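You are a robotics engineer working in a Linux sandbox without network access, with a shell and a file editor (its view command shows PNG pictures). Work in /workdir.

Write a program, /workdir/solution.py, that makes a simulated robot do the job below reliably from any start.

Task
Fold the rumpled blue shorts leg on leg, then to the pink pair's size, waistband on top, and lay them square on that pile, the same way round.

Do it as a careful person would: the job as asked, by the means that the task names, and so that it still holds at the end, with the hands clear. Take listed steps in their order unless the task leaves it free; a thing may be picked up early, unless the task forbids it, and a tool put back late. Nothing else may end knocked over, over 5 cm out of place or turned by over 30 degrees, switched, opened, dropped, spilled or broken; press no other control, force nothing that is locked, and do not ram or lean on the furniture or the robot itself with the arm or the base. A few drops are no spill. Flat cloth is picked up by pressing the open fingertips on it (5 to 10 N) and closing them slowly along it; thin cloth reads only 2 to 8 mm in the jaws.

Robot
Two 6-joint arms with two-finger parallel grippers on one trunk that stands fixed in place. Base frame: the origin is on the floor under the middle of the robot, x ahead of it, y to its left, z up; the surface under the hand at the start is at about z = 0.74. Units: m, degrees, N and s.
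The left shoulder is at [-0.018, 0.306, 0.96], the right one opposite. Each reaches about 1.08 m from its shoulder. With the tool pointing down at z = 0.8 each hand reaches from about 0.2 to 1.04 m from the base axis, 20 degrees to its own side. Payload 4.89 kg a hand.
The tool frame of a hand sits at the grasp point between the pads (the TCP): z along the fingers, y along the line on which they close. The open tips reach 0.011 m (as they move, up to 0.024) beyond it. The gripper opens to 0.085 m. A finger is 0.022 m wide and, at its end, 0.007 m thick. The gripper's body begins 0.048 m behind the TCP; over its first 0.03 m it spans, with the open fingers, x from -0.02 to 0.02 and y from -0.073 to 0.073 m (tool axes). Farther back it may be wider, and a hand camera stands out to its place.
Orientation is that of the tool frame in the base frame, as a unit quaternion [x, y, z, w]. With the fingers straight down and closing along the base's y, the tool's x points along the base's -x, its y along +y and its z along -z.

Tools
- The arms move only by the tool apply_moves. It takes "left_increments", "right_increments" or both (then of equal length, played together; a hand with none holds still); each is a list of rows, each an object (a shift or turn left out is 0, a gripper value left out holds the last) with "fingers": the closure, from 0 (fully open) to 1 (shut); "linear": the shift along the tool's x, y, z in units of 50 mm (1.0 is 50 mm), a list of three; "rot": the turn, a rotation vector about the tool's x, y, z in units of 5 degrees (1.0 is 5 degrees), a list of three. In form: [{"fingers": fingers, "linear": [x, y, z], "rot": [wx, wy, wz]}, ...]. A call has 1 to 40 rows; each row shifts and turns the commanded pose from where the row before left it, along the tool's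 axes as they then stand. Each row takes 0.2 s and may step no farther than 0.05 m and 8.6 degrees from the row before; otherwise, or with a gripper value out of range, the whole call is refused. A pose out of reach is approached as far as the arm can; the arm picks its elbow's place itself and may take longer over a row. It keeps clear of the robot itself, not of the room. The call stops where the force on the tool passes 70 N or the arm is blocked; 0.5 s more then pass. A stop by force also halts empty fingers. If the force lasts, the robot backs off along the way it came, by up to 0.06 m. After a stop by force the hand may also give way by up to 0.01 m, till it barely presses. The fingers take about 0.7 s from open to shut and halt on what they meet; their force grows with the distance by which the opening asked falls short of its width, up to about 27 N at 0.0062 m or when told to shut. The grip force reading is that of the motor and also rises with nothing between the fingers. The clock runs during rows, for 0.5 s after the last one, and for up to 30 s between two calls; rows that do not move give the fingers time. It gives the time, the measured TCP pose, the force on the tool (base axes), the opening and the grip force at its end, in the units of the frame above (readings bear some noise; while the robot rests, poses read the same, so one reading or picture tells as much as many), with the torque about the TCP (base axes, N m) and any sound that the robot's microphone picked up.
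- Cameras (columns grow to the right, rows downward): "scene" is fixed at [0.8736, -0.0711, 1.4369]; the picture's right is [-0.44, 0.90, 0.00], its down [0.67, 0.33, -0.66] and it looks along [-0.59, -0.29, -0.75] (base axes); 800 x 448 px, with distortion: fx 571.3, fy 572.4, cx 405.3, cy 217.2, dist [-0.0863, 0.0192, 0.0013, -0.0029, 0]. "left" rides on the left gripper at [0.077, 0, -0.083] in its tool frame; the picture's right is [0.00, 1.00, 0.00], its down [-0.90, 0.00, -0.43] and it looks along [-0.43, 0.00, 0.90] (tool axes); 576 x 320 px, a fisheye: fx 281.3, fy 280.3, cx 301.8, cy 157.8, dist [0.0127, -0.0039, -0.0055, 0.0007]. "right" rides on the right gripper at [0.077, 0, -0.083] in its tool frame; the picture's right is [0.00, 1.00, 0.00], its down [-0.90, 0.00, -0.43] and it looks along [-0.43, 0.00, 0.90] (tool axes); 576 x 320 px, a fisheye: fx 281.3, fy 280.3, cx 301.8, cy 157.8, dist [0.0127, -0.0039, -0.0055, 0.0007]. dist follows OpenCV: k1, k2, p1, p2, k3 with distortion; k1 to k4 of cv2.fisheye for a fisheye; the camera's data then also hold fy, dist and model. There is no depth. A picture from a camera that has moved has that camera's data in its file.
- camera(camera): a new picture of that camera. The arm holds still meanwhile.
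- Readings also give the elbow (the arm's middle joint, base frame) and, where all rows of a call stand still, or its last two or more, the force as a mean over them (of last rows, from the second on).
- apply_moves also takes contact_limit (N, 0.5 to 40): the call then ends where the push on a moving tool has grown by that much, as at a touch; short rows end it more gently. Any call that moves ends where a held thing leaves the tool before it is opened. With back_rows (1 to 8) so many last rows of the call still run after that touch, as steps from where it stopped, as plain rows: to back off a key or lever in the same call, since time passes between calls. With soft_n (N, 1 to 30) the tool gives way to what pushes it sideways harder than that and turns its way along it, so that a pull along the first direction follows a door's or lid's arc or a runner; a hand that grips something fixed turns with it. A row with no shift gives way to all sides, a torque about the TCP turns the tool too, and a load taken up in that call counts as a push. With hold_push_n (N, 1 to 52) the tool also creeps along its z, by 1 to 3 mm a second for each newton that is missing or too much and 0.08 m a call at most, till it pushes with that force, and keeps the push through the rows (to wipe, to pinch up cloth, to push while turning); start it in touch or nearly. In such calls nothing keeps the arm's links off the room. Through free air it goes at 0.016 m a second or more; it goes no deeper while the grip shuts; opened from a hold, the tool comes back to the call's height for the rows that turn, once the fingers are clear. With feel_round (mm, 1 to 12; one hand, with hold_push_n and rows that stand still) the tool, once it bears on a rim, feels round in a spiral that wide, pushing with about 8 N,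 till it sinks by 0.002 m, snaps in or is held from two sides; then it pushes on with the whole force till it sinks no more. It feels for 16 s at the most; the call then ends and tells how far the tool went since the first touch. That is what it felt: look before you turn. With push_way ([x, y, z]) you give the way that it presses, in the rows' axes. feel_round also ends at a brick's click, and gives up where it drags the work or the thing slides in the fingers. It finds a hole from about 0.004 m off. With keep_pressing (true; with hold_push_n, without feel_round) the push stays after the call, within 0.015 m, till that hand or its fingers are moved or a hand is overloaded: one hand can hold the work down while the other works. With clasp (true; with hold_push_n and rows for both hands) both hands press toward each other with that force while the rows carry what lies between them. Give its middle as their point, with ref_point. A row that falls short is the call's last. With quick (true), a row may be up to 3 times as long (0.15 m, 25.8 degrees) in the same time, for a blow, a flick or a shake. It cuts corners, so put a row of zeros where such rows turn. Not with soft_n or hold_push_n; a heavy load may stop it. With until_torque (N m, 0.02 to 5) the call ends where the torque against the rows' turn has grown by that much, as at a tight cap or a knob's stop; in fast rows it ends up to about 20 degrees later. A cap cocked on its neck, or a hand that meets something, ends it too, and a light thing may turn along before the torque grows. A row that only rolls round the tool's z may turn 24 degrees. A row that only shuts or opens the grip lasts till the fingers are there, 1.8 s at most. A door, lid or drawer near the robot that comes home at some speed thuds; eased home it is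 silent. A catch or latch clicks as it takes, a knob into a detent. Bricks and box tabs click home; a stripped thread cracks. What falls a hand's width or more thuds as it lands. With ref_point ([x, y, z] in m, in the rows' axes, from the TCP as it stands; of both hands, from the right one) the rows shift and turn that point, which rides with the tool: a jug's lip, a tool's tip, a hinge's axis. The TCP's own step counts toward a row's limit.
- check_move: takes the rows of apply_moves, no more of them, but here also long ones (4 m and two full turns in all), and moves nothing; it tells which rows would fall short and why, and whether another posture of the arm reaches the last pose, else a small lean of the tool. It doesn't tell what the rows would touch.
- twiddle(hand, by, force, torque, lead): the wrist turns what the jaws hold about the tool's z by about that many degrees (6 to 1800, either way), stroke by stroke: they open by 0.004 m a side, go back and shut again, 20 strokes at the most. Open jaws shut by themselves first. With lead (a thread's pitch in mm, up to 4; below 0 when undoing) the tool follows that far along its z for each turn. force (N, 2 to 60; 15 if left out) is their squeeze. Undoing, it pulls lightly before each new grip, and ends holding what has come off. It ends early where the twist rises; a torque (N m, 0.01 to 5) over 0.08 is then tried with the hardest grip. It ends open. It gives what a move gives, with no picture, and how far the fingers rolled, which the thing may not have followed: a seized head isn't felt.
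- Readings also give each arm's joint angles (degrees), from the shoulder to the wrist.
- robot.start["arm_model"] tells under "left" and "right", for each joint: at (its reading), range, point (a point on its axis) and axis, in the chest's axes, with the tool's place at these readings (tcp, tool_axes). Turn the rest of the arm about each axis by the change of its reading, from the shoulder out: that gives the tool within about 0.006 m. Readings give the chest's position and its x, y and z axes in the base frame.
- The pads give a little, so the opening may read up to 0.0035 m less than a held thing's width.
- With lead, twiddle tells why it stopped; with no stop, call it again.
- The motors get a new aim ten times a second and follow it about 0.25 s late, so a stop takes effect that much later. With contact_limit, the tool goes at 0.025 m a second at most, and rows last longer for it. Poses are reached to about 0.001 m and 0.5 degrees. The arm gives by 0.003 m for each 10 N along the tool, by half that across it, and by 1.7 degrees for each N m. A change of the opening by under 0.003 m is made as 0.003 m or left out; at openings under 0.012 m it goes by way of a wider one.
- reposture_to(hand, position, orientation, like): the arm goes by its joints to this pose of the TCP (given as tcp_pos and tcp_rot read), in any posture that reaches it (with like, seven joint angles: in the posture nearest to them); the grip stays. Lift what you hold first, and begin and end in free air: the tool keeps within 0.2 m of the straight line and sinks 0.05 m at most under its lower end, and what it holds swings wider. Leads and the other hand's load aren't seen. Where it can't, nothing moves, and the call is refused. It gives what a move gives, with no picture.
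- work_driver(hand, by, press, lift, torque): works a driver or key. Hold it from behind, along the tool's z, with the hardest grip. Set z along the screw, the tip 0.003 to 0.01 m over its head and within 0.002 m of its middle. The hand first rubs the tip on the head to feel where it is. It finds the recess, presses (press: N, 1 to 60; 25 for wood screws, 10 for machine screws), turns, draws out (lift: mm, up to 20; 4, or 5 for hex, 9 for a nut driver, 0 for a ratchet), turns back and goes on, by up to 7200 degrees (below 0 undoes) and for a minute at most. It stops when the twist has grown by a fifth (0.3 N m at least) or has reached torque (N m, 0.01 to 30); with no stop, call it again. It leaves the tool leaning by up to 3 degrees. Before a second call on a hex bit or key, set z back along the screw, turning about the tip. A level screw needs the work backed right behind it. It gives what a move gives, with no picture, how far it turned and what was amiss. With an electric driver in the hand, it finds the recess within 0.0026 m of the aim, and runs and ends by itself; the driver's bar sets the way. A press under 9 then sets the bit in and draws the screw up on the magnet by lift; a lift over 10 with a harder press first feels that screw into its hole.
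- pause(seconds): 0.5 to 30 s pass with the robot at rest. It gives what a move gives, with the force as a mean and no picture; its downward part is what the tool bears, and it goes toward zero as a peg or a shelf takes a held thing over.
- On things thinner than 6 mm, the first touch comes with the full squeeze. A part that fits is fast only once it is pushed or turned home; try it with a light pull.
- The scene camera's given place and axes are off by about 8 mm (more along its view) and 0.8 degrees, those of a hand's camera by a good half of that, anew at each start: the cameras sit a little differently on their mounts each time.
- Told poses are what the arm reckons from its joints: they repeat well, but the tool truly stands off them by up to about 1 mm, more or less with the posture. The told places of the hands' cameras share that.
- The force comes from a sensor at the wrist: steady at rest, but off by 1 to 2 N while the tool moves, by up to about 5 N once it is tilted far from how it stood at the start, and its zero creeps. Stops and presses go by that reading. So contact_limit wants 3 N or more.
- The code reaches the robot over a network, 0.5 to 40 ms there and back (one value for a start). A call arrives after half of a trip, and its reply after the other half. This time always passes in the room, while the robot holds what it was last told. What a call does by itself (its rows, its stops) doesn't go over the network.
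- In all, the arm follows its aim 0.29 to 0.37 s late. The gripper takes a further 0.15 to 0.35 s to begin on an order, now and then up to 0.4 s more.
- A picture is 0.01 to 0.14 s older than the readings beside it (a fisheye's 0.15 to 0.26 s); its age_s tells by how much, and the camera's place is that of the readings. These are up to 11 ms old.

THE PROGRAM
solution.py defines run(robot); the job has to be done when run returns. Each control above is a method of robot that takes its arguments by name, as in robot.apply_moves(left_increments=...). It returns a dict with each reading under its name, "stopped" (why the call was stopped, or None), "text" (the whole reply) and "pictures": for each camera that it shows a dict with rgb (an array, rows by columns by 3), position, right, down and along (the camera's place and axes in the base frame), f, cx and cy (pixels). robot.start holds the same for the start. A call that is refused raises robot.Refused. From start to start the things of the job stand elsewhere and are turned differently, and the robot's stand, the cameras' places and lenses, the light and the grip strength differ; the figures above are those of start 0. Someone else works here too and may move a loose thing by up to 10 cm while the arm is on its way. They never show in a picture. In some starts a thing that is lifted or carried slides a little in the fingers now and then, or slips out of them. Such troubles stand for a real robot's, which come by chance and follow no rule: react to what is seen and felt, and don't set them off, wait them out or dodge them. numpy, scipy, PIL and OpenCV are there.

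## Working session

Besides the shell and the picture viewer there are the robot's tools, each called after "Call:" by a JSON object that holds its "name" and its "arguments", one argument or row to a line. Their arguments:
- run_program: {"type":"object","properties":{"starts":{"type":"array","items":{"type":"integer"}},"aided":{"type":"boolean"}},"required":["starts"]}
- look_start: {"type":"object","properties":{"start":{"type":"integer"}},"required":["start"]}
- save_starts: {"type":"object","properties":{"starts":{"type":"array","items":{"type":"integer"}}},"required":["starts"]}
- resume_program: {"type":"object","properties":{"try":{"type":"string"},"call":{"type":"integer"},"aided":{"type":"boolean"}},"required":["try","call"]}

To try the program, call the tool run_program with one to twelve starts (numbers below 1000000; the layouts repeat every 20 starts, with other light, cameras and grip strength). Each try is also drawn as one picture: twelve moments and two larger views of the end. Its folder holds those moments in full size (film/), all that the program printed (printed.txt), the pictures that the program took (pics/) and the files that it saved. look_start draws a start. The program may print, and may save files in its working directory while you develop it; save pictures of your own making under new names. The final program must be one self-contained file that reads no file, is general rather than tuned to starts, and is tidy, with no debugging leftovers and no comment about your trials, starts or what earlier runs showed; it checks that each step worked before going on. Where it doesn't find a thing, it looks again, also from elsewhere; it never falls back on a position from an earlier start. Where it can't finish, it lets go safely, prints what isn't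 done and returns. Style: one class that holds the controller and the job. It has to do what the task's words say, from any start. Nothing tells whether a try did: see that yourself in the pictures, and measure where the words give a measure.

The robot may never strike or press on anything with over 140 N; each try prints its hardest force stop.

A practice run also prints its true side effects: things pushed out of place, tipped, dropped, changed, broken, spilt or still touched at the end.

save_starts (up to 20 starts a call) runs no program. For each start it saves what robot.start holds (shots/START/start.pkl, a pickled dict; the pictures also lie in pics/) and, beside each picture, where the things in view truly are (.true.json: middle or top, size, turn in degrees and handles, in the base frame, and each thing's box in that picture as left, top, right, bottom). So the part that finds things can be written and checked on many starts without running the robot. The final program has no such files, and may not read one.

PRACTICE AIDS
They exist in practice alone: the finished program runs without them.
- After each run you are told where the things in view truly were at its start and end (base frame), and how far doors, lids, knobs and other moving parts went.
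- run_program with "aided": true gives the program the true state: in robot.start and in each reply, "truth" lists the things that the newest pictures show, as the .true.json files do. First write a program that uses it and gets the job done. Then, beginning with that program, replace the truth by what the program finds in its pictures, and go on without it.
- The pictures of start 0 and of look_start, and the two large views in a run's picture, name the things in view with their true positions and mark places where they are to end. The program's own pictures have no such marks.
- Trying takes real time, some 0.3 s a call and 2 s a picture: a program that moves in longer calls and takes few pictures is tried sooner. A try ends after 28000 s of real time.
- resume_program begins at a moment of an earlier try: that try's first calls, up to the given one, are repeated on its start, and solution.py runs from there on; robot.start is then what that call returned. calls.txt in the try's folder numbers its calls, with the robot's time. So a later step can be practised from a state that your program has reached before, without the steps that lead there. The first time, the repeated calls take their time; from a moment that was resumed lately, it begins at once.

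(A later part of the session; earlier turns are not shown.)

```bash
cd /workdir && ls -la . dev runs 2>/dev/null | head -80
```

```text
.:
total 56
drwxr-xr-x  7 agent agent  4096 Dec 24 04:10 .
drwxr-xr-x 22 root  root   4096 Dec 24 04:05 ..
drwxr-xr-x  2 agent agent  4096 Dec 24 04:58 dev
drwxr-xr-x  2 agent agent  4096 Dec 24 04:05 pics
drwxr-xr-x 18 agent agent  4096 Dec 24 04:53 runs
drwxr-xr-x 22 agent agent  4096 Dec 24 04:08 shots
-rw-r--r--  1 agent agent 23463 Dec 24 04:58 solution.py
drwxr-xr-x  3 agent agent  4096 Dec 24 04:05 start0

dev:
total 4328
drwxr-xr-x 2 agent agent    4096 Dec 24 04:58 .
drwxr-xr-x 7 agent agent    4096 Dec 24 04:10 ..
-rw-r--r-- 1 agent agent   10447 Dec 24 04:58 core.py
-rw-r--r-- 1 agent agent    2605 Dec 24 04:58 dbg.py
-rw-r--r-- 1 agent agent     985 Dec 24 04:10 e1.py
-rw-r--r-- 1 agent agent    1459 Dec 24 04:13 e2.py
-rw-r--r-- 1 agent agent    4733 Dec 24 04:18 e3.py
-rw-r--r-- 1 agent agent    1026 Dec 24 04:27 e4.py
-rw-r--r-- 1 agent agent    1342 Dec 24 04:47 e5.py
-rw-r--r-- 1 agent agent    1490 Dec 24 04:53 e6.py
-rw-r--r-- 1 agent agent    2198 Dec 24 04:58 fake.py
-rw-r--r-- 1 agent agent    1720 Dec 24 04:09 geo.py
-rw-r--r-- 1 agent agent    3585 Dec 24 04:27 j1.py
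-rw-r--r-- 1 agent agent   10411 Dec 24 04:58 j2.py
-rw-r--r-- 1 agent agent     943 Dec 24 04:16 last.py
-rw-r--r-- 1 agent agent    5408 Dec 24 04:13 lib.py
-rw-r--r-- 1 agent agent  417317 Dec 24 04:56 m1.png
-rw-r--r-- 1 agent agent 3251564 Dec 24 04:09 m2.png
-rw-r--r-- 1 agent agent     748 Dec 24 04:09 mont.py
-rw-r--r-- 1 agent agent  660067 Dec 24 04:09 o.png
-rw-r--r-- 1 agent agent     322 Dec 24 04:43 resume_tail.py

runs:
total 72
drwxr-xr-x 18 agent agent 4096 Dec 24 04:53 .
drwxr-xr-x  7 agent agent 4096 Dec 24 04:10 ..
drwxr-xr-x  4 agent agent 4096 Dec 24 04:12 002_start9
drwxr-xr-x  4 agent agent 4096 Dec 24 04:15 003_start0
drwxr-xr-x  4 agent agent 4096 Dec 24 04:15 003_start18
drwxr-xr-x  4 agent agent 4096 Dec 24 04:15 003_start6
drwxr-xr-x  4 agent agent 4096 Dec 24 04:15 003_start9
drwxr-xr-x  4 agent agent 4096 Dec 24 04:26 004_start0
drwxr-xr-x  4 agent agent 4096 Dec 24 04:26 004_start18
drwxr-xr-x  4 agent agent 4096 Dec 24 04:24 004_start4
drwxr-xr-x  4 agent agent 4096 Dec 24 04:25 004_start6
drwxr-xr-x  4 agent agent 4096 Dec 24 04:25 004_start7
drwxr-xr-x  4 agent agent 4096 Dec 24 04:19 004_start9
drwxr-xr-x  4 agent agent 4096 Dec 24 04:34 005_start0
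drwxr-xr-x  4 agent agent 4096 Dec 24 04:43 006_start18
drwxr-xr-x  4 agent agent 4096 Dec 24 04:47 007_start0
drwxr-xr-x  4 agent agent 4096 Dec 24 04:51 008_start0
drwxr-xr-x  4 agent agent 4096 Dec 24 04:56 009_start0
```

```bash
cd /workdir && cat dev/core.py
```

```text
import cv2
import numpy as np
from scipy import ndimage, optimize
from scipy.spatial.transform import Rotation as Rot

HANDS = ("left", "right")
SIDE = {"left": 1.0, "right": -1.0}
OTHER = {"left": "right", "right": "left"}
TABLE = 0.74
CELL = 0.002
JAW = 0.085
TIP = 0.023
STRETCHED = 0.80


def unit(v):
    return np.asarray(v, float) / (np.linalg.norm(v) + 1e-12)


def heading(v):
    return float(np.degrees(np.arctan2(v[1], v[0])))


def toward(angle):
    return np.array([np.cos(np.radians(angle)), np.sin(np.radians(angle))])


def left_of(v):
    return np.array([-v[1], v[0]])


def wrap(angle, period=360.0):
    return (angle + period / 2) % period - period / 2


def above(xy, height):
    return np.array([xy[0], xy[1], TABLE + height])


def tool(yaw=0.0, pitch=0.0, roll=0.0):
    """Fingers down; pitch swings them toward the heading `yaw`, roll to its left."""
    return Rot.from_euler("ZYX", [yaw, -pitch, roll], degrees=True).as_matrix() @ np.diag([-1.0, 1.0, -1.0])


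def shoulder(hand):
    return np.array([0.06, 0.42 * SIDE[hand], 0.96])


def bearing(hand, p):
    return heading(np.asarray(p)[:2] - shoulder(hand)[:2])


def forearm_end(hand, p, R):
    """Where the forearm meets the wrist when the tool has this pose."""
    wrist = p - 0.242 * R[:, 2]
    d = wrist - shoulder(hand)
    angle = heading(d) + SIDE[hand] * np.degrees(np.arcsin(min(0.134 / np.hypot(d[0], d[1]), 1.0)))
    across = np.append(left_of(toward(angle)), 0.0)
    return wrist - 0.1 * unit(np.cross(R[:, 2], across)) + 0.134 * SIDE[hand] * across


def extension(hand, p, R):
    return np.linalg.norm(forearm_end(hand, p, R) - shoulder(hand))


def leaned(hand, p, R):
    """The pose with the fingers leaned outward by as little as brings it into reach."""
    axis = np.append(-left_of(toward(bearing(hand, p))), 0.0)
    for lean in range(0, 101, 2):
        Q = Rot.from_rotvec(np.radians(lean) * axis).as_matrix() @ R
        if extension(hand, p, Q) < STRETCHED - 0.02:
            break
    return p, Q


def project(pic, points):
    """Pixels of base-frame points in a hand camera's fisheye picture, and their angle off its axis."""
    d = points - pic["position"]
    x, y, z = d @ pic["right"], d @ pic["down"], d @ pic["along"]
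    r = np.hypot(x, y) + 1e-12
    angle = np.arctan2(r, z)
    bent = angle * np.polyval([*pic["dist"][3::-1], 1.0], angle ** 2) / r
    return np.stack([pic["f"] * x * bent + pic["cx"], pic["fy"] * y * bent + pic["cy"]], -1), angle


def finger_mask(pic, p, R):
    """The pixels that the open fingers of the camera's own hand may cover."""
    mask = np.zeros(pic["rgb"].shape[:2], np.uint8)
    for s in (-1, 1):
        for xs, ys, zs in (((-0.016, 0.016), (0.037, 0.057), (-0.03, 0.015)),
                           ((-0.02, 0.022), (0.034, 0.072), (-0.05, -0.022))):
            box = np.array([[x, s * y, z] for x in xs for y in ys for z in zs])
            cv2.fillConvexPoly(mask, cv2.convexHull(project(pic, p + box @ R.T)[0].astype(np.int32)), 1)
    return mask


class TopView:
    """Hand-camera pictures merged into a map of one level plane."""

    def __init__(self, pictures, low, high, height):
        self.low = np.asarray(low, float)
        xs, ys = (np.arange(a, b, CELL) for a, b in zip(low, high))
        self.xy = np.stack(np.meshgrid(xs, ys, indexing="ij"), -1)
        plane = np.dstack([self.xy, np.full(self.xy.shape[:2], TABLE + height)])
        total = np.zeros(plane.shape, np.float32)
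        weights = np.zeros(plane.shape[:2], np.float32)
        for pic in pictures:
            pixels, angle = project(pic, plane)
            pixels = pixels.astype(np.float32)
            seen = (cv2.remap(1 - pic["hidden"], pixels, None, cv2.INTER_NEAREST) > 0) & (angle < 0.98)
            weight = seen / np.sum((plane - pic["position"]) ** 2, -1) ** 4
            total += cv2.remap(pic["rgb"], pixels, None, cv2.INTER_LINEAR, borderMode=cv2.BORDER_REPLICATE) * weight[..., None]
            weights += weight
        self.seen = weights > 0
        self.rgb = total / np.maximum(weights, 1e-6)[..., None]

    def blue(self):
        rgb = cv2.GaussianBlur(self.rgb, (0, 0), 0.8)
        r, g, b = rgb.transpose(2, 0, 1)
        return largest((b - r) / (b + r + 10) > 0.08)


def largest(mask):
    mask = cv2.morphologyEx(mask.astype(np.uint8), cv2.MORPH_OPEN, np.ones((3, 3), np.uint8))
    labels, count = ndimage.label(mask)
    if count == 0:
        return mask > 0
    return ndimage.binary_fill_holes(labels == 1 + np.argmax(np.bincount(labels.ravel())[1:]))


class Shape:
    """The outline of a patch in a top view."""

    def __init__(self, view, mask):
        self.view, self.mask = view, mask
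        self.points = view.xy[mask]
        self.area = len(self.points) * CELL ** 2
        self.centre = self.points.mean(0)
        contour = max(cv2.findContours(mask.astype(np.uint8), cv2.RETR_EXTERNAL, cv2.CHAIN_APPROX_NONE)[0], key=len)
        self.outline = view.xy[contour[:, 0, 1], contour[:, 0, 0]]

    def near(self, p, radius):
        return self.points[np.linalg.norm(self.points - p, axis=1) < radius]

    def inward(self, p, radius=0.05):
        return unit(self.near(p, radius).mean(0) - p)

    def hull(self):
        return cv2.convexHull(self.outline.astype(np.float32))[:, 0].astype(float)

    def sharpest(self):
        return min(self.hull(), key=lambda p: len(self.near(p, 0.03)) / 0.03 ** 2 + len(self.near(p, 0.06)) / 0.06 ** 2)

    def extreme(self, direction):
        return self.outline[np.argmax(self.outline @ direction)]


class Core:
    def __init__(self, robot):
        self.robot = robot
        self.state = robot.start

    def note(self, *a):
        pass

    def pose(self, hand):
        return np.array(self.state[hand + "_tcp_pos"]), Rot.from_quat(self.state[hand + "_tcp_rot"]).as_matrix()

    def send(self, rows, **options):
        self.state = self.robot.apply_moves(**{h + "_increments": r for h, r in rows.items()}, **options)
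        return not self.state["stopped"]

    def move(self, goals, speed=0.22, opening=None, **options):
        """Takes the hands together through their lists of (position, orientation)."""
        step = speed * 0.2
        turn = 16.0 if step > 0.05 else 8.0
        if step > 0.05:
            options["quick"] = True
        at = {h: self.pose(h) for h in goals}
        rows = {h: [] for h in goals}
        for leg in zip(*goals.values()):
            to = dict(zip(goals, leg))
            shift = {h: to[h][0] - at[h][0] for h in goals}
            spin = {h: Rot.from_matrix(at[h][1].T @ to[h][1]).as_rotvec(degrees=True) for h in goals}
            n = int(max(max(np.linalg.norm(shift[h]) / step, np.linalg.norm(spin[h]) / turn) for h in goals)) + 1
            for h in goals:
                for i in range(n):
                    R = at[h][1] @ Rot.from_rotvec(spin[h] * i / n, degrees=True).as_matrix()
                    rows[h].append({"linear": (R.T @ shift[h] / n / 0.05).tolist(), "rot": (spin[h] / n / 5).tolist()})
                    if opening is not None:
                        rows[h][-1]["fingers"] = 1 - opening / JAW
            at = to
        count = len(next(iter(rows.values())))
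        return all(self.send({h: r[i:i + 40] for h, r in rows.items()}, **options) for i in range(0, count, 40))

    def picture(self, hand):
        pic = dict(self.robot.camera(camera=hand)["pictures"][hand])
        pic["hidden"] = finger_mask(pic, *self.pose(hand))
        return pic

    def look_pose(self, hand, xy, height):
        """A pose from which the hand's camera, that high over the table, has xy a little above its picture's middle."""
        for pitch in range(-20, 31, 2):
            R = tool(0, pitch)
            camera = above(xy, height) - [height * np.tan(np.radians(pitch + 23)), 0, 0]
            p = camera - R @ [0.077, 0, -0.083]
            if extension(hand, p, R) < STRETCHED - 0.01:
                break
        return p, R

    def survey(self, height=0.006):
        middle = np.array([self.near + 0.3, self.mid])
        self.move({h: [self.look_pose(h, middle + [0, 0.165 * SIDE[h]], 0.54)] for h in HANDS}, speed=0.45, opening=JAW)
        view = TopView([self.picture(h) for h in HANDS], (self.near - 0.05, self.mid - 0.65), (self.near + 0.68, self.mid + 0.4), height)
        return Shape(view, view.blue())

    def grasp_pose(self, hand, xy, jaws, free=0.0, later=0.0, base=0.0):
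        """The pose that sets the fingertips on xy, closing along the heading `jaws` give or take `free` degrees."""
        options = []
        for off in np.arange(-free, free + 1, 10.0):
            yaw = bearing(hand, xy) - later / 2 + wrap(jaws + 90 + off - bearing(hand, xy) + later / 2, 180)
            for pitch in range(-32, 33, 4):
                R = tool(yaw, pitch)
                p = above(xy, base + 0.003 + 0.011 * abs(np.sin(np.radians(pitch)))) - TIP * R[:, 2]
                over = max(extension(hand, p, R) - STRETCHED, 0)
                options.append((abs(pitch) + 0.7 * abs(off) + 1e4 * over, yaw, p, R))
        cost, yaw, p, R = min(options, key=lambda o: o[0])
        return {"p": p, "R": R, "yaw": yaw, "ok": cost < 200}

    def fingers(self, hands, widths, **options):
        self.send({h: [{"fingers": 1 - w / JAW} for w in widths] for h in hands}, **options)

    def push(self, hand):
        return -np.dot(self.state[hand + "_ft_force"], self.pose(hand)[1][:, 2])

    def pinch(self, grasps, opening=0.04, press=6.0, hover=0.008):
        self.move({h: [leaned(h, g["p"] + [0, 0, 0.08] - 0.03 * g["R"][:, 2], g["R"])] for h, g in grasps.items()}, speed=0.45, opening=opening)
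        self.move({h: [(g["p"] - hover * g["R"][:, 2], g["R"])] for h, g in grasps.items()}, speed=0.15)
        light = list(grasps)
        for _ in range(4):
            self.fingers(light, [opening] * 5, hold_push_n=press)
            light = [h for h in light if self.push(h) < 0.6 * press]
            if not light:
                break
        self.fingers(grasps, list(np.arange(opening - 0.01, 0.0145, -0.01)) + [0.0032])
        self.fingers(grasps, [0.0])

    def holds(self, hand):
        return self.state[hand + "_grip_width"] > 0.0008

    def release(self, hands, opening=0.045):
        self.send({h: [{"fingers": 1 - opening / JAW}] for h in hands})
        self.move({h: [leaned(h, self.pose(h)[0] + [0, 0, 0.07] - 0.03 * self.pose(h)[1][:, 2], self.pose(h)[1])] for h in hands})
```

```bash
cd /workdir && cat dev/dbg.py dev/j2.py
```

```text
import time as _t
class Spy:
    def __init__(s,robot):
        s.r=robot;s.start=robot.start;s.Refused=robot.Refused;s.n=0;s.t0=_t.time();s.f=open('log.txt','w',buffering=1);s.truth=None;s.things={}
        s.tr(robot.start)
    def tr(s,st):
        for o in st.get('truth') or []:
            s.things[o['name']]=o
            if o['name']=='blue shorts':
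                s.truth=o;print('    T',o.get('own_corners'),o.get('neck'),o.get('lies_open'),'top',o.get('top_z'),{k:v for k,v in o.items() if k not in('name','box','own_corners','neck','lies_open','top_z','corners','centre')} or '',file=s.f)
    def __getattr__(s,name):
        def call(**k):
            st=getattr(s.r,name)(**k);s.n+=1
            o={a:(len(b) if a.endswith('ments') else b) for a,b in k.items()}
            o=' '.join(f"{a.replace('_increments','')}={b}" for a,b in o.items())
            extra=[l[:150] for l in st['text'].split('\n') if any(w in l for w in('reach','stopped','sound','short','slip','clear','heard'))]
            if name=='camera': print(f'[{s.n}] camera {o}',file=s.f)
            else: print(f"[{s.n} t={st.get('time',0):.1f} r={_t.time()-s.t0:.0f}] {o}",*[f"| {h[0]} {np.round(st[h+'_tcp_pos'],3).tolist()} F{st[h+'_ft_force']} w{st[h+'_grip_width']*1000:.1f} g{st[h+'_grip_force']:.0f}" for h in HANDS if h+'_increments' in k or name=='pause'],*extra,file=s.f)
            s.tr(st);return st
        return call
def show(job,shape,tag,pts=(),lines=()):
    v=shape.view;im=np.clip(v.rgb*(170/np.percentile(v.rgb[...,1][v.seen],80)),0,255).astype(np.uint8)[::-1,::-1,::-1].copy()
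    H,W=im.shape[:2];px=lambda p:(int(round(W-1-(p[1]-v.low[1])/CELL)),int(round(H-1-(p[0]-v.low[0])/CELL)))
    for p in shape.outline[::3]: im[px(p)[::-1]]=(255,255,255)
    for l in lines: cv2.polylines(im,[np.array([px(p) for p in l])],True,(0,255,255),1)
    t=job.robot.truth
    if t and 'own_corners' in t:
        for n,p in zip(['H','H','W','W','n'],t['own_corners']+[t['neck']]): cv2.circle(im,px(p),2,(0,0,255),-1);cv2.putText(im,n,px(p),0,.4,(0,0,255),1)
    for p in pts: cv2.circle(im,px(p),4,(0,255,0),1)
    cv2.putText(im,f'{job.robot.n} {tag}',(3,H-5),0,.5,(0,255,255),1)
    cv2.imwrite(f'v{job.robot.n:03d}_{tag.split()[0]}.png',im)
STARTS= [(0.5545, -0.0814), (0.5577, 0.0542), (0.5438, 0.1358), (0.56, 0.0202), (0.5437, 0.1365), (0.4737, 0.0186), (0.5667, 0.3462), (0.537, 0.1614), (0.6899, 0.2535), (0.6615, 0.2617), (0.5109, 0.2304), (0.5601, 0.0247), (0.5593, 0.254), (0.649, 0.2517), (0.5972, 0.0573), (0.6639, 0.2889), (0.4735, -0.0262), (0.5506, 0.105), (0.5186, 0.2129), (0.5595, -0.0428)]
class Lost(Exception): pass
class Job(Core):
    def note(self,*a): print('  #',*a,file=self.robot.f)
    def T(self): return np.array(self.robot.truth['own_corners']+[self.robot.truth['neck']])[:,:2]
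    def carry(self,goals,**k):
        ok=self.move(goals,**k)
        if not all(map(self.holds,goals)): raise Lost
        return ok
    def wait(self,t): self.state=self.robot.pause(seconds=t)
    def trail(self,hand,yaw,length):
        s=SIDE[hand];x=max(self.near+0.19,.45)
        top=length+0.04
        y0=self.mid-s*0.2
        R=tool(yaw)
        while extension(hand,*leaned(hand,above((x,y0),top),R))>STRETCHED-.02: y0+=s*.01
        y1=self.mid+s*0.30
        p=self.pose(hand)[0]
        a=above((x,y0),top)
        self.carry({hand:[leaned(hand,p+[0,0,.12],R)]+[leaned(hand,p+(a-p)*[t,t,0]+[0,0,.12+(a[2]-p[2]-.12)*u],R) for t,u in((.2,.4),(.55,.8),(.8,1),(1,1))]})
        self.wait(.8)
        self.robot.camera(camera=hand)
        b=above((x,y1),max(top-0.8*abs(y1-y0),.15))
        self.carry({hand:[leaned(hand,a+(b-a)*[t,t,t**1.15],R) for t in np.linspace(0,1,7)[1:]]},speed=.18)
        o=OTHER[hand]
        self.move({o:[self.look_pose(o,(x+.13,y0-s*.03),.48)]},speed=.45,opening=JAW)
        view=TopView([self.picture(o)],(self.near-.05,self.mid-.65),(self.near+.68,self.mid+.4),.008)
        m=view.blue()&((y1-view.xy[...,1])*s>.05)
        sh=Shape(view,largest(m))
        tip=sh.outline[np.argmax(np.linalg.norm(sh.outline-(b[:2]+[0,s*.1]),axis=1))]
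        n=sh.inward(tip)
        show(self,sh,'tail',[tip+n*.022])
        return tip,n
    def aside(self,hand):
        return above((.45,max(self.mid+.45,.3) if hand=='left' else self.mid-.4),.4),tool()
    def grasp_any(self,xy,jaws,free):
        gs={h:self.grasp_pose(h,xy,jaws,free) for h in HANDS}
        h=min(HANDS,key=lambda h:np.linalg.norm(xy-shoulder(h)[:2]))
        self.move({OTHER[h]:[self.aside(OTHER[h])]},speed=.45)
        return h,gs[h]
    def hang(self,yaws,height):
        P={h:self.pose(h)[0] for h in HANDS}
        d=P['left']-P['right'];c=(P['left']+P['right'])/2;a0=heading(d);turn=wrap(90-a0);w0=np.linalg.norm(d)
        goal=above((max(self.near+.22,.48),self.mid),height)
        def poses(c,w,t=1.,dz=0.):
            e=np.append(toward(a0+turn*t)*np.sqrt(w*w-dz*dz),dz)/2
            return {h:leaned(h,c+SIDE[h]*e,tool(yaws[h]+turn*t)) for h in HANDS}
        def go(seq,**k): return self.carry({h:[q[h] for q in seq] for h in HANDS},**k)
        go([poses(c+(goal-c)*[t,t,u],w0,t,d[2]*(1-u)) for t,u in((0.1,.2),(.35,.45),(.6,.7),(.85,.9),(1,1))])
        self.poses,self.go,self.goal=poses,go,goal
        return w0
    def span(self): return np.linalg.norm(self.pose('left')[0]-self.pose('right')[0])
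    def farthest(self,x,y,z,w):
        while max(extension(h,*q) for h,q in self.poses(above((x,y),z),w).items())>STRETCHED-.015: x-=.01
        return above((x,y),z)
    def open_out(self,sh):
        tip=sh.sharpest();n=sh.inward(tip)
        hand,g=self.grasp_any(tip+.022*n,heading(n)+90,90)
        self.pinch({hand:g});yaws={hand:g['yaw']}
        for k in range(2):
            tip,n=self.trail(hand,yaws[hand],[.56,.67][k])
            o=OTHER[hand];g=self.grasp_pose(o,tip+.022*n,heading(n)+90,free=90);yaws[o]=g['yaw']
            self.pinch({o:g})
            if k==0:
                p=self.pose(hand)[0];self.move({hand:[leaned(hand,p-[0,SIDE[hand]*.12,0.03],self.pose(hand)[1])]})
                self.release([hand],JAW);self.move({hand:[self.aside(hand)]},speed=.45);hand=o
        w=self.hang(yaws,.54)
        self.go([self.poses(self.goal,.64)],contact_limit=4)
        w=min(self.span()-.02,.6)
        x1=max(self.near+.06,.36)
        a=self.farthest(min(x1+.48,.9),self.mid-.01,.46,w);b=above((x1,self.mid-.02),.04)
        self.go([self.poses(a,w)],speed=.18);self.wait(.5)
        self.go([self.poses(a+(b-a)*t,w-(.06*t*t if w>.5 else 0)) for t in np.linspace(0,1,8)[1:]],speed=.2)
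        self.release(HANDS)
    def pull(self):
        self.send({h:[{}]*2 for h in HANDS})
        return (self.state['right_mean force'][1]-self.state['left_mean force'][1])/2
    def lay_flat(self,sh,W):
        W=sorted(W,key=lambda p:-p[1]);e=unit(W[0]-W[1]);n=left_of(e)*np.sign(left_of(e)@(sh.centre-W[0]))
        turn=wrap(90-heading(e))
        if self.V['wg']==0: gs={h:self.grasp_pose(h,w-SIDE[h]*e*.022+n*.012,heading(n),free=60,later=turn) for h,w in zip(HANDS,W)}
        else: gs={h:self.grasp_pose(h,w-SIDE[h]*e*.015+n*.015,heading(n-SIDE[h]*e),free=60,later=turn) for h,w in zip(HANDS,W)}
        self.pinch(gs)
        w=self.hang({h:g['yaw'] for h,g in gs.items()},.53)
        f0=self.pull();self.note('pull0',f0,w)
        while w<.35:
            w+=.01;self.go([self.poses(self.goal,w)]);f=self.pull();self.note('pull',f,w)
            if f>1.5: break
        self.robot.camera(camera='left')
        x1=max(self.near+.035,.36)
        a=self.farthest(x1+.53,self.mid,.50,w);b=above((x1,self.mid),.03)
        if self.V['swing']:
            self.go([self.poses(a,w)]+[self.poses(a+(b-a)*t,w) for t in np.linspace(0,1,12)[1:]],speed=.42)
        else:
            self.go([self.poses(a,w)],speed=.18);self.wait(.5)
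            self.go([self.poses(a+(b-a)*t,w) for t in np.linspace(0,1,8)[1:]],speed=.2)
        self.release(HANDS)
    def arc(self,src,dst,end,rise=.42,speed=.16):
        return {h:[leaned(h,above(src[h]+(dst[h]-src[h])*(1-np.cos(t))/2,.03+(end-.03)*t/np.pi+rise*np.linalg.norm(dst[h]-src[h])*np.sin(t)),self.R[h]) for t in np.linspace(0,np.pi,13)[1:]] for h in src}
    def fold(self,src,dst,gs,end):
        self.R={h:tool(g['yaw']) for h,g in gs.items()}
        d=unit(sum(dst[h]-src[h] for h in src));slide=0
        while max(np.linalg.norm(dst[h]-slide*d-shoulder(h)[:2]) for h in src)>(1.02 if len(src)==2 else .92) and slide<.25: slide+=.01
        self.note('slide',slide)
        path=self.arc({h:src[h]-slide*d for h in src},{h:dst[h]-slide*d for h in src},end)
        if slide:
            for h in src:
                r=np.linalg.norm(dst[h]-src[h])/2;up=src[h]+d*r*(1-np.cos(.6));z=.03+r*np.sin(.6)*.92
                path[h]=[leaned(h,above(up,z),self.R[h]),leaned(h,above(up-slide*d,z),self.R[h])]+path[h][3:]
        self.carry(path,speed=.16)
        self.release(list(src))
    def fold_legs(self):
        T=self.T();H=sorted(T[:2],key=lambda p:-p[1]);W=sorted(T[2:4],key=lambda p:-p[1])
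        e=unit(W[0]-W[1]);d=-left_of(e)
        w=[W[0]-e*.01+d*.022,W[1]+e*.01+d*.022];hm=[H[0]-e*.012-d*.025,H[1]+e*.012-d*.025]
        hh='right' if np.linalg.norm(hm[0]-shoulder('right')[:2])<min(.98,np.linalg.norm(hm[1]-shoulder('left')[:2])) else 'left'
        src={hh:hm[0],OTHER[hh]:w[0]};dst={hh:hm[1],OTHER[hh]:w[1]}
        gs={h:self.grasp_pose(h,src[h],heading(e),free=30) for h in HANDS}
        self.pinch(gs);self.fold(src,dst,gs,.036)
    def fold_waist(self,sh):
        T=self.T();w=T[2:4].mean(0);hm=T[:2].mean(0)
        d=toward(heading(hm-w)+12);e=left_of(d)
        pts=sh.points[np.abs((sh.points-w)@d-.025)<.01];m=pts.mean(0)
        pts=sh.points[np.abs((sh.points-m)@e)<.012];m=m+d*((pts-m)@d).min()
        src=m+d*.014;dst=m+d*(.54-.014)
        h=min(HANDS,key=lambda h:np.linalg.norm(dst-shoulder(h)[:2]))
        self.move({OTHER[h]:[self.aside(OTHER[h])]},speed=.45)
        gs={h:self.grasp_pose(h,src,heading(d),base=.003)}
        self.pinch(gs,opening=.05);self.fold({h:src},{h:dst},gs,.036)
    def stack(self,sh):
        (cx,cy),sz,a=cv2.minAreaRect(sh.outline.astype(np.float32));a=wrap(a,90);d=toward(a);e=left_of(d)
        lo=(sh.points@d).min();m=sh.points[np.abs(sh.points@d-lo-.03)<.01].mean(0);m=m+d*(lo-m@d)
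        off=(sh.points@e).max()-m@e
        h='right';self.move({'left':[self.aside('left')]},speed=.45)
        ins,op=[(.012,.055),(.025,.08)][self.V['cg']]
        g=self.grasp_pose(h,m+d*ins,a,base=.01);g['yaw']=a-90;g['R']=tool(a-90)
        self.pinch({h:g},opening=op,hover=.012);self.robot.camera(camera=h)
        p=g['p'];R=tool(-90);end=np.array([self.px-.137+ins,self.py+.153-off])
        top=above(p[:2]+d*.17,.34)
        self.carry({h:[leaned(h,above(p[:2]+d*.04,.12),g['R']),leaned(h,top,g['R']),leaned(h,above(end+[.3,0],.35),R)]},speed=.15)
        self.wait(.8)
        self.move({'left':[leaned('left',above((.45,max(self.mid-.1,-.2)),.25),tool(-80,40))]},speed=.45);self.robot.camera(camera='left')
        self.move({'left':[self.aside('left')]},speed=.45)
        Q=tool(-90,0,-20 if np.linalg.norm(end-shoulder(h)[:2])<.3 else 0)
        self.carry({h:[leaned(h,above(end+[.29,0],.31),R),(above(end+[.14,0],.17),R),(above(end,.07),Q)]},speed=.12)
        self.robot.camera(camera=h)
        self.release([h],op)
        self.move({h:[self.look_pose(h,(self.px+.1,self.py+.1),.42)]},speed=.45,opening=JAW)
        view=TopView([self.picture(h)],(self.near-.05,self.mid-.75),(self.near+.68,self.mid+.3),.035)
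        show(self,Shape(view,view.blue()),'end')
    def job(self):
        for ya,hh in((60,.42),(-60,.42)):
            self.move({h:[leaned(h,above((max(self.near+.2,.45),self.mid+.2*SIDE[h]),hh-.08),tool(ya*SIDE[h],-10))] for h in HANDS},speed=.45)
            for h in HANDS: self.picture(h)
        stage='heap'
        for _ in range(8):
            sh=self.survey();show(self,sh,f'{stage} a={sh.area:.3f} {self.V}')
            T=self.T();W=T[2:4]
            try:
                if stage=='flat' and self.robot.truth['lies_open']>.8: self.fold_legs();stage='leg'
                elif stage=='leg': self.fold_waist(sh);stage='folded'
                elif stage=='folded': self.stack(sh);return
                elif np.linalg.norm(W[0]-W[1])>.28 and max(np.linalg.norm(sh.outline-w,axis=1).min() for w in W)<.02: self.lay_flat(sh,W);stage='flat'
                else: self.open_out(sh);stage='open'
            except Lost:
                self.note('LOST');stage='heap'
                hs=[h for h in HANDS if self.holds(h)]
                if hs:
                    h=hs[0];self.move({OTHER[h]:[self.aside(OTHER[h])]},speed=.45)
                    self.move({h:[leaned(h,above((max(self.near+.25,.45),self.mid),.12),self.pose(h)[1])]});self.release(hs)
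def run(robot):
    robot=Spy(robot);j=Job(robot)
    j.px,j.py=robot.things['folded pink shorts']['centre'][:2]
    k=STARTS.index(tuple(robot.start['left_tcp_pos'][:2]))
    j.V=dict(wg=k%2,swing=k//2%2,cg=k//4%2)
    j.near,j.mid=j.px-.21,j.py+.50
    j.job()
```

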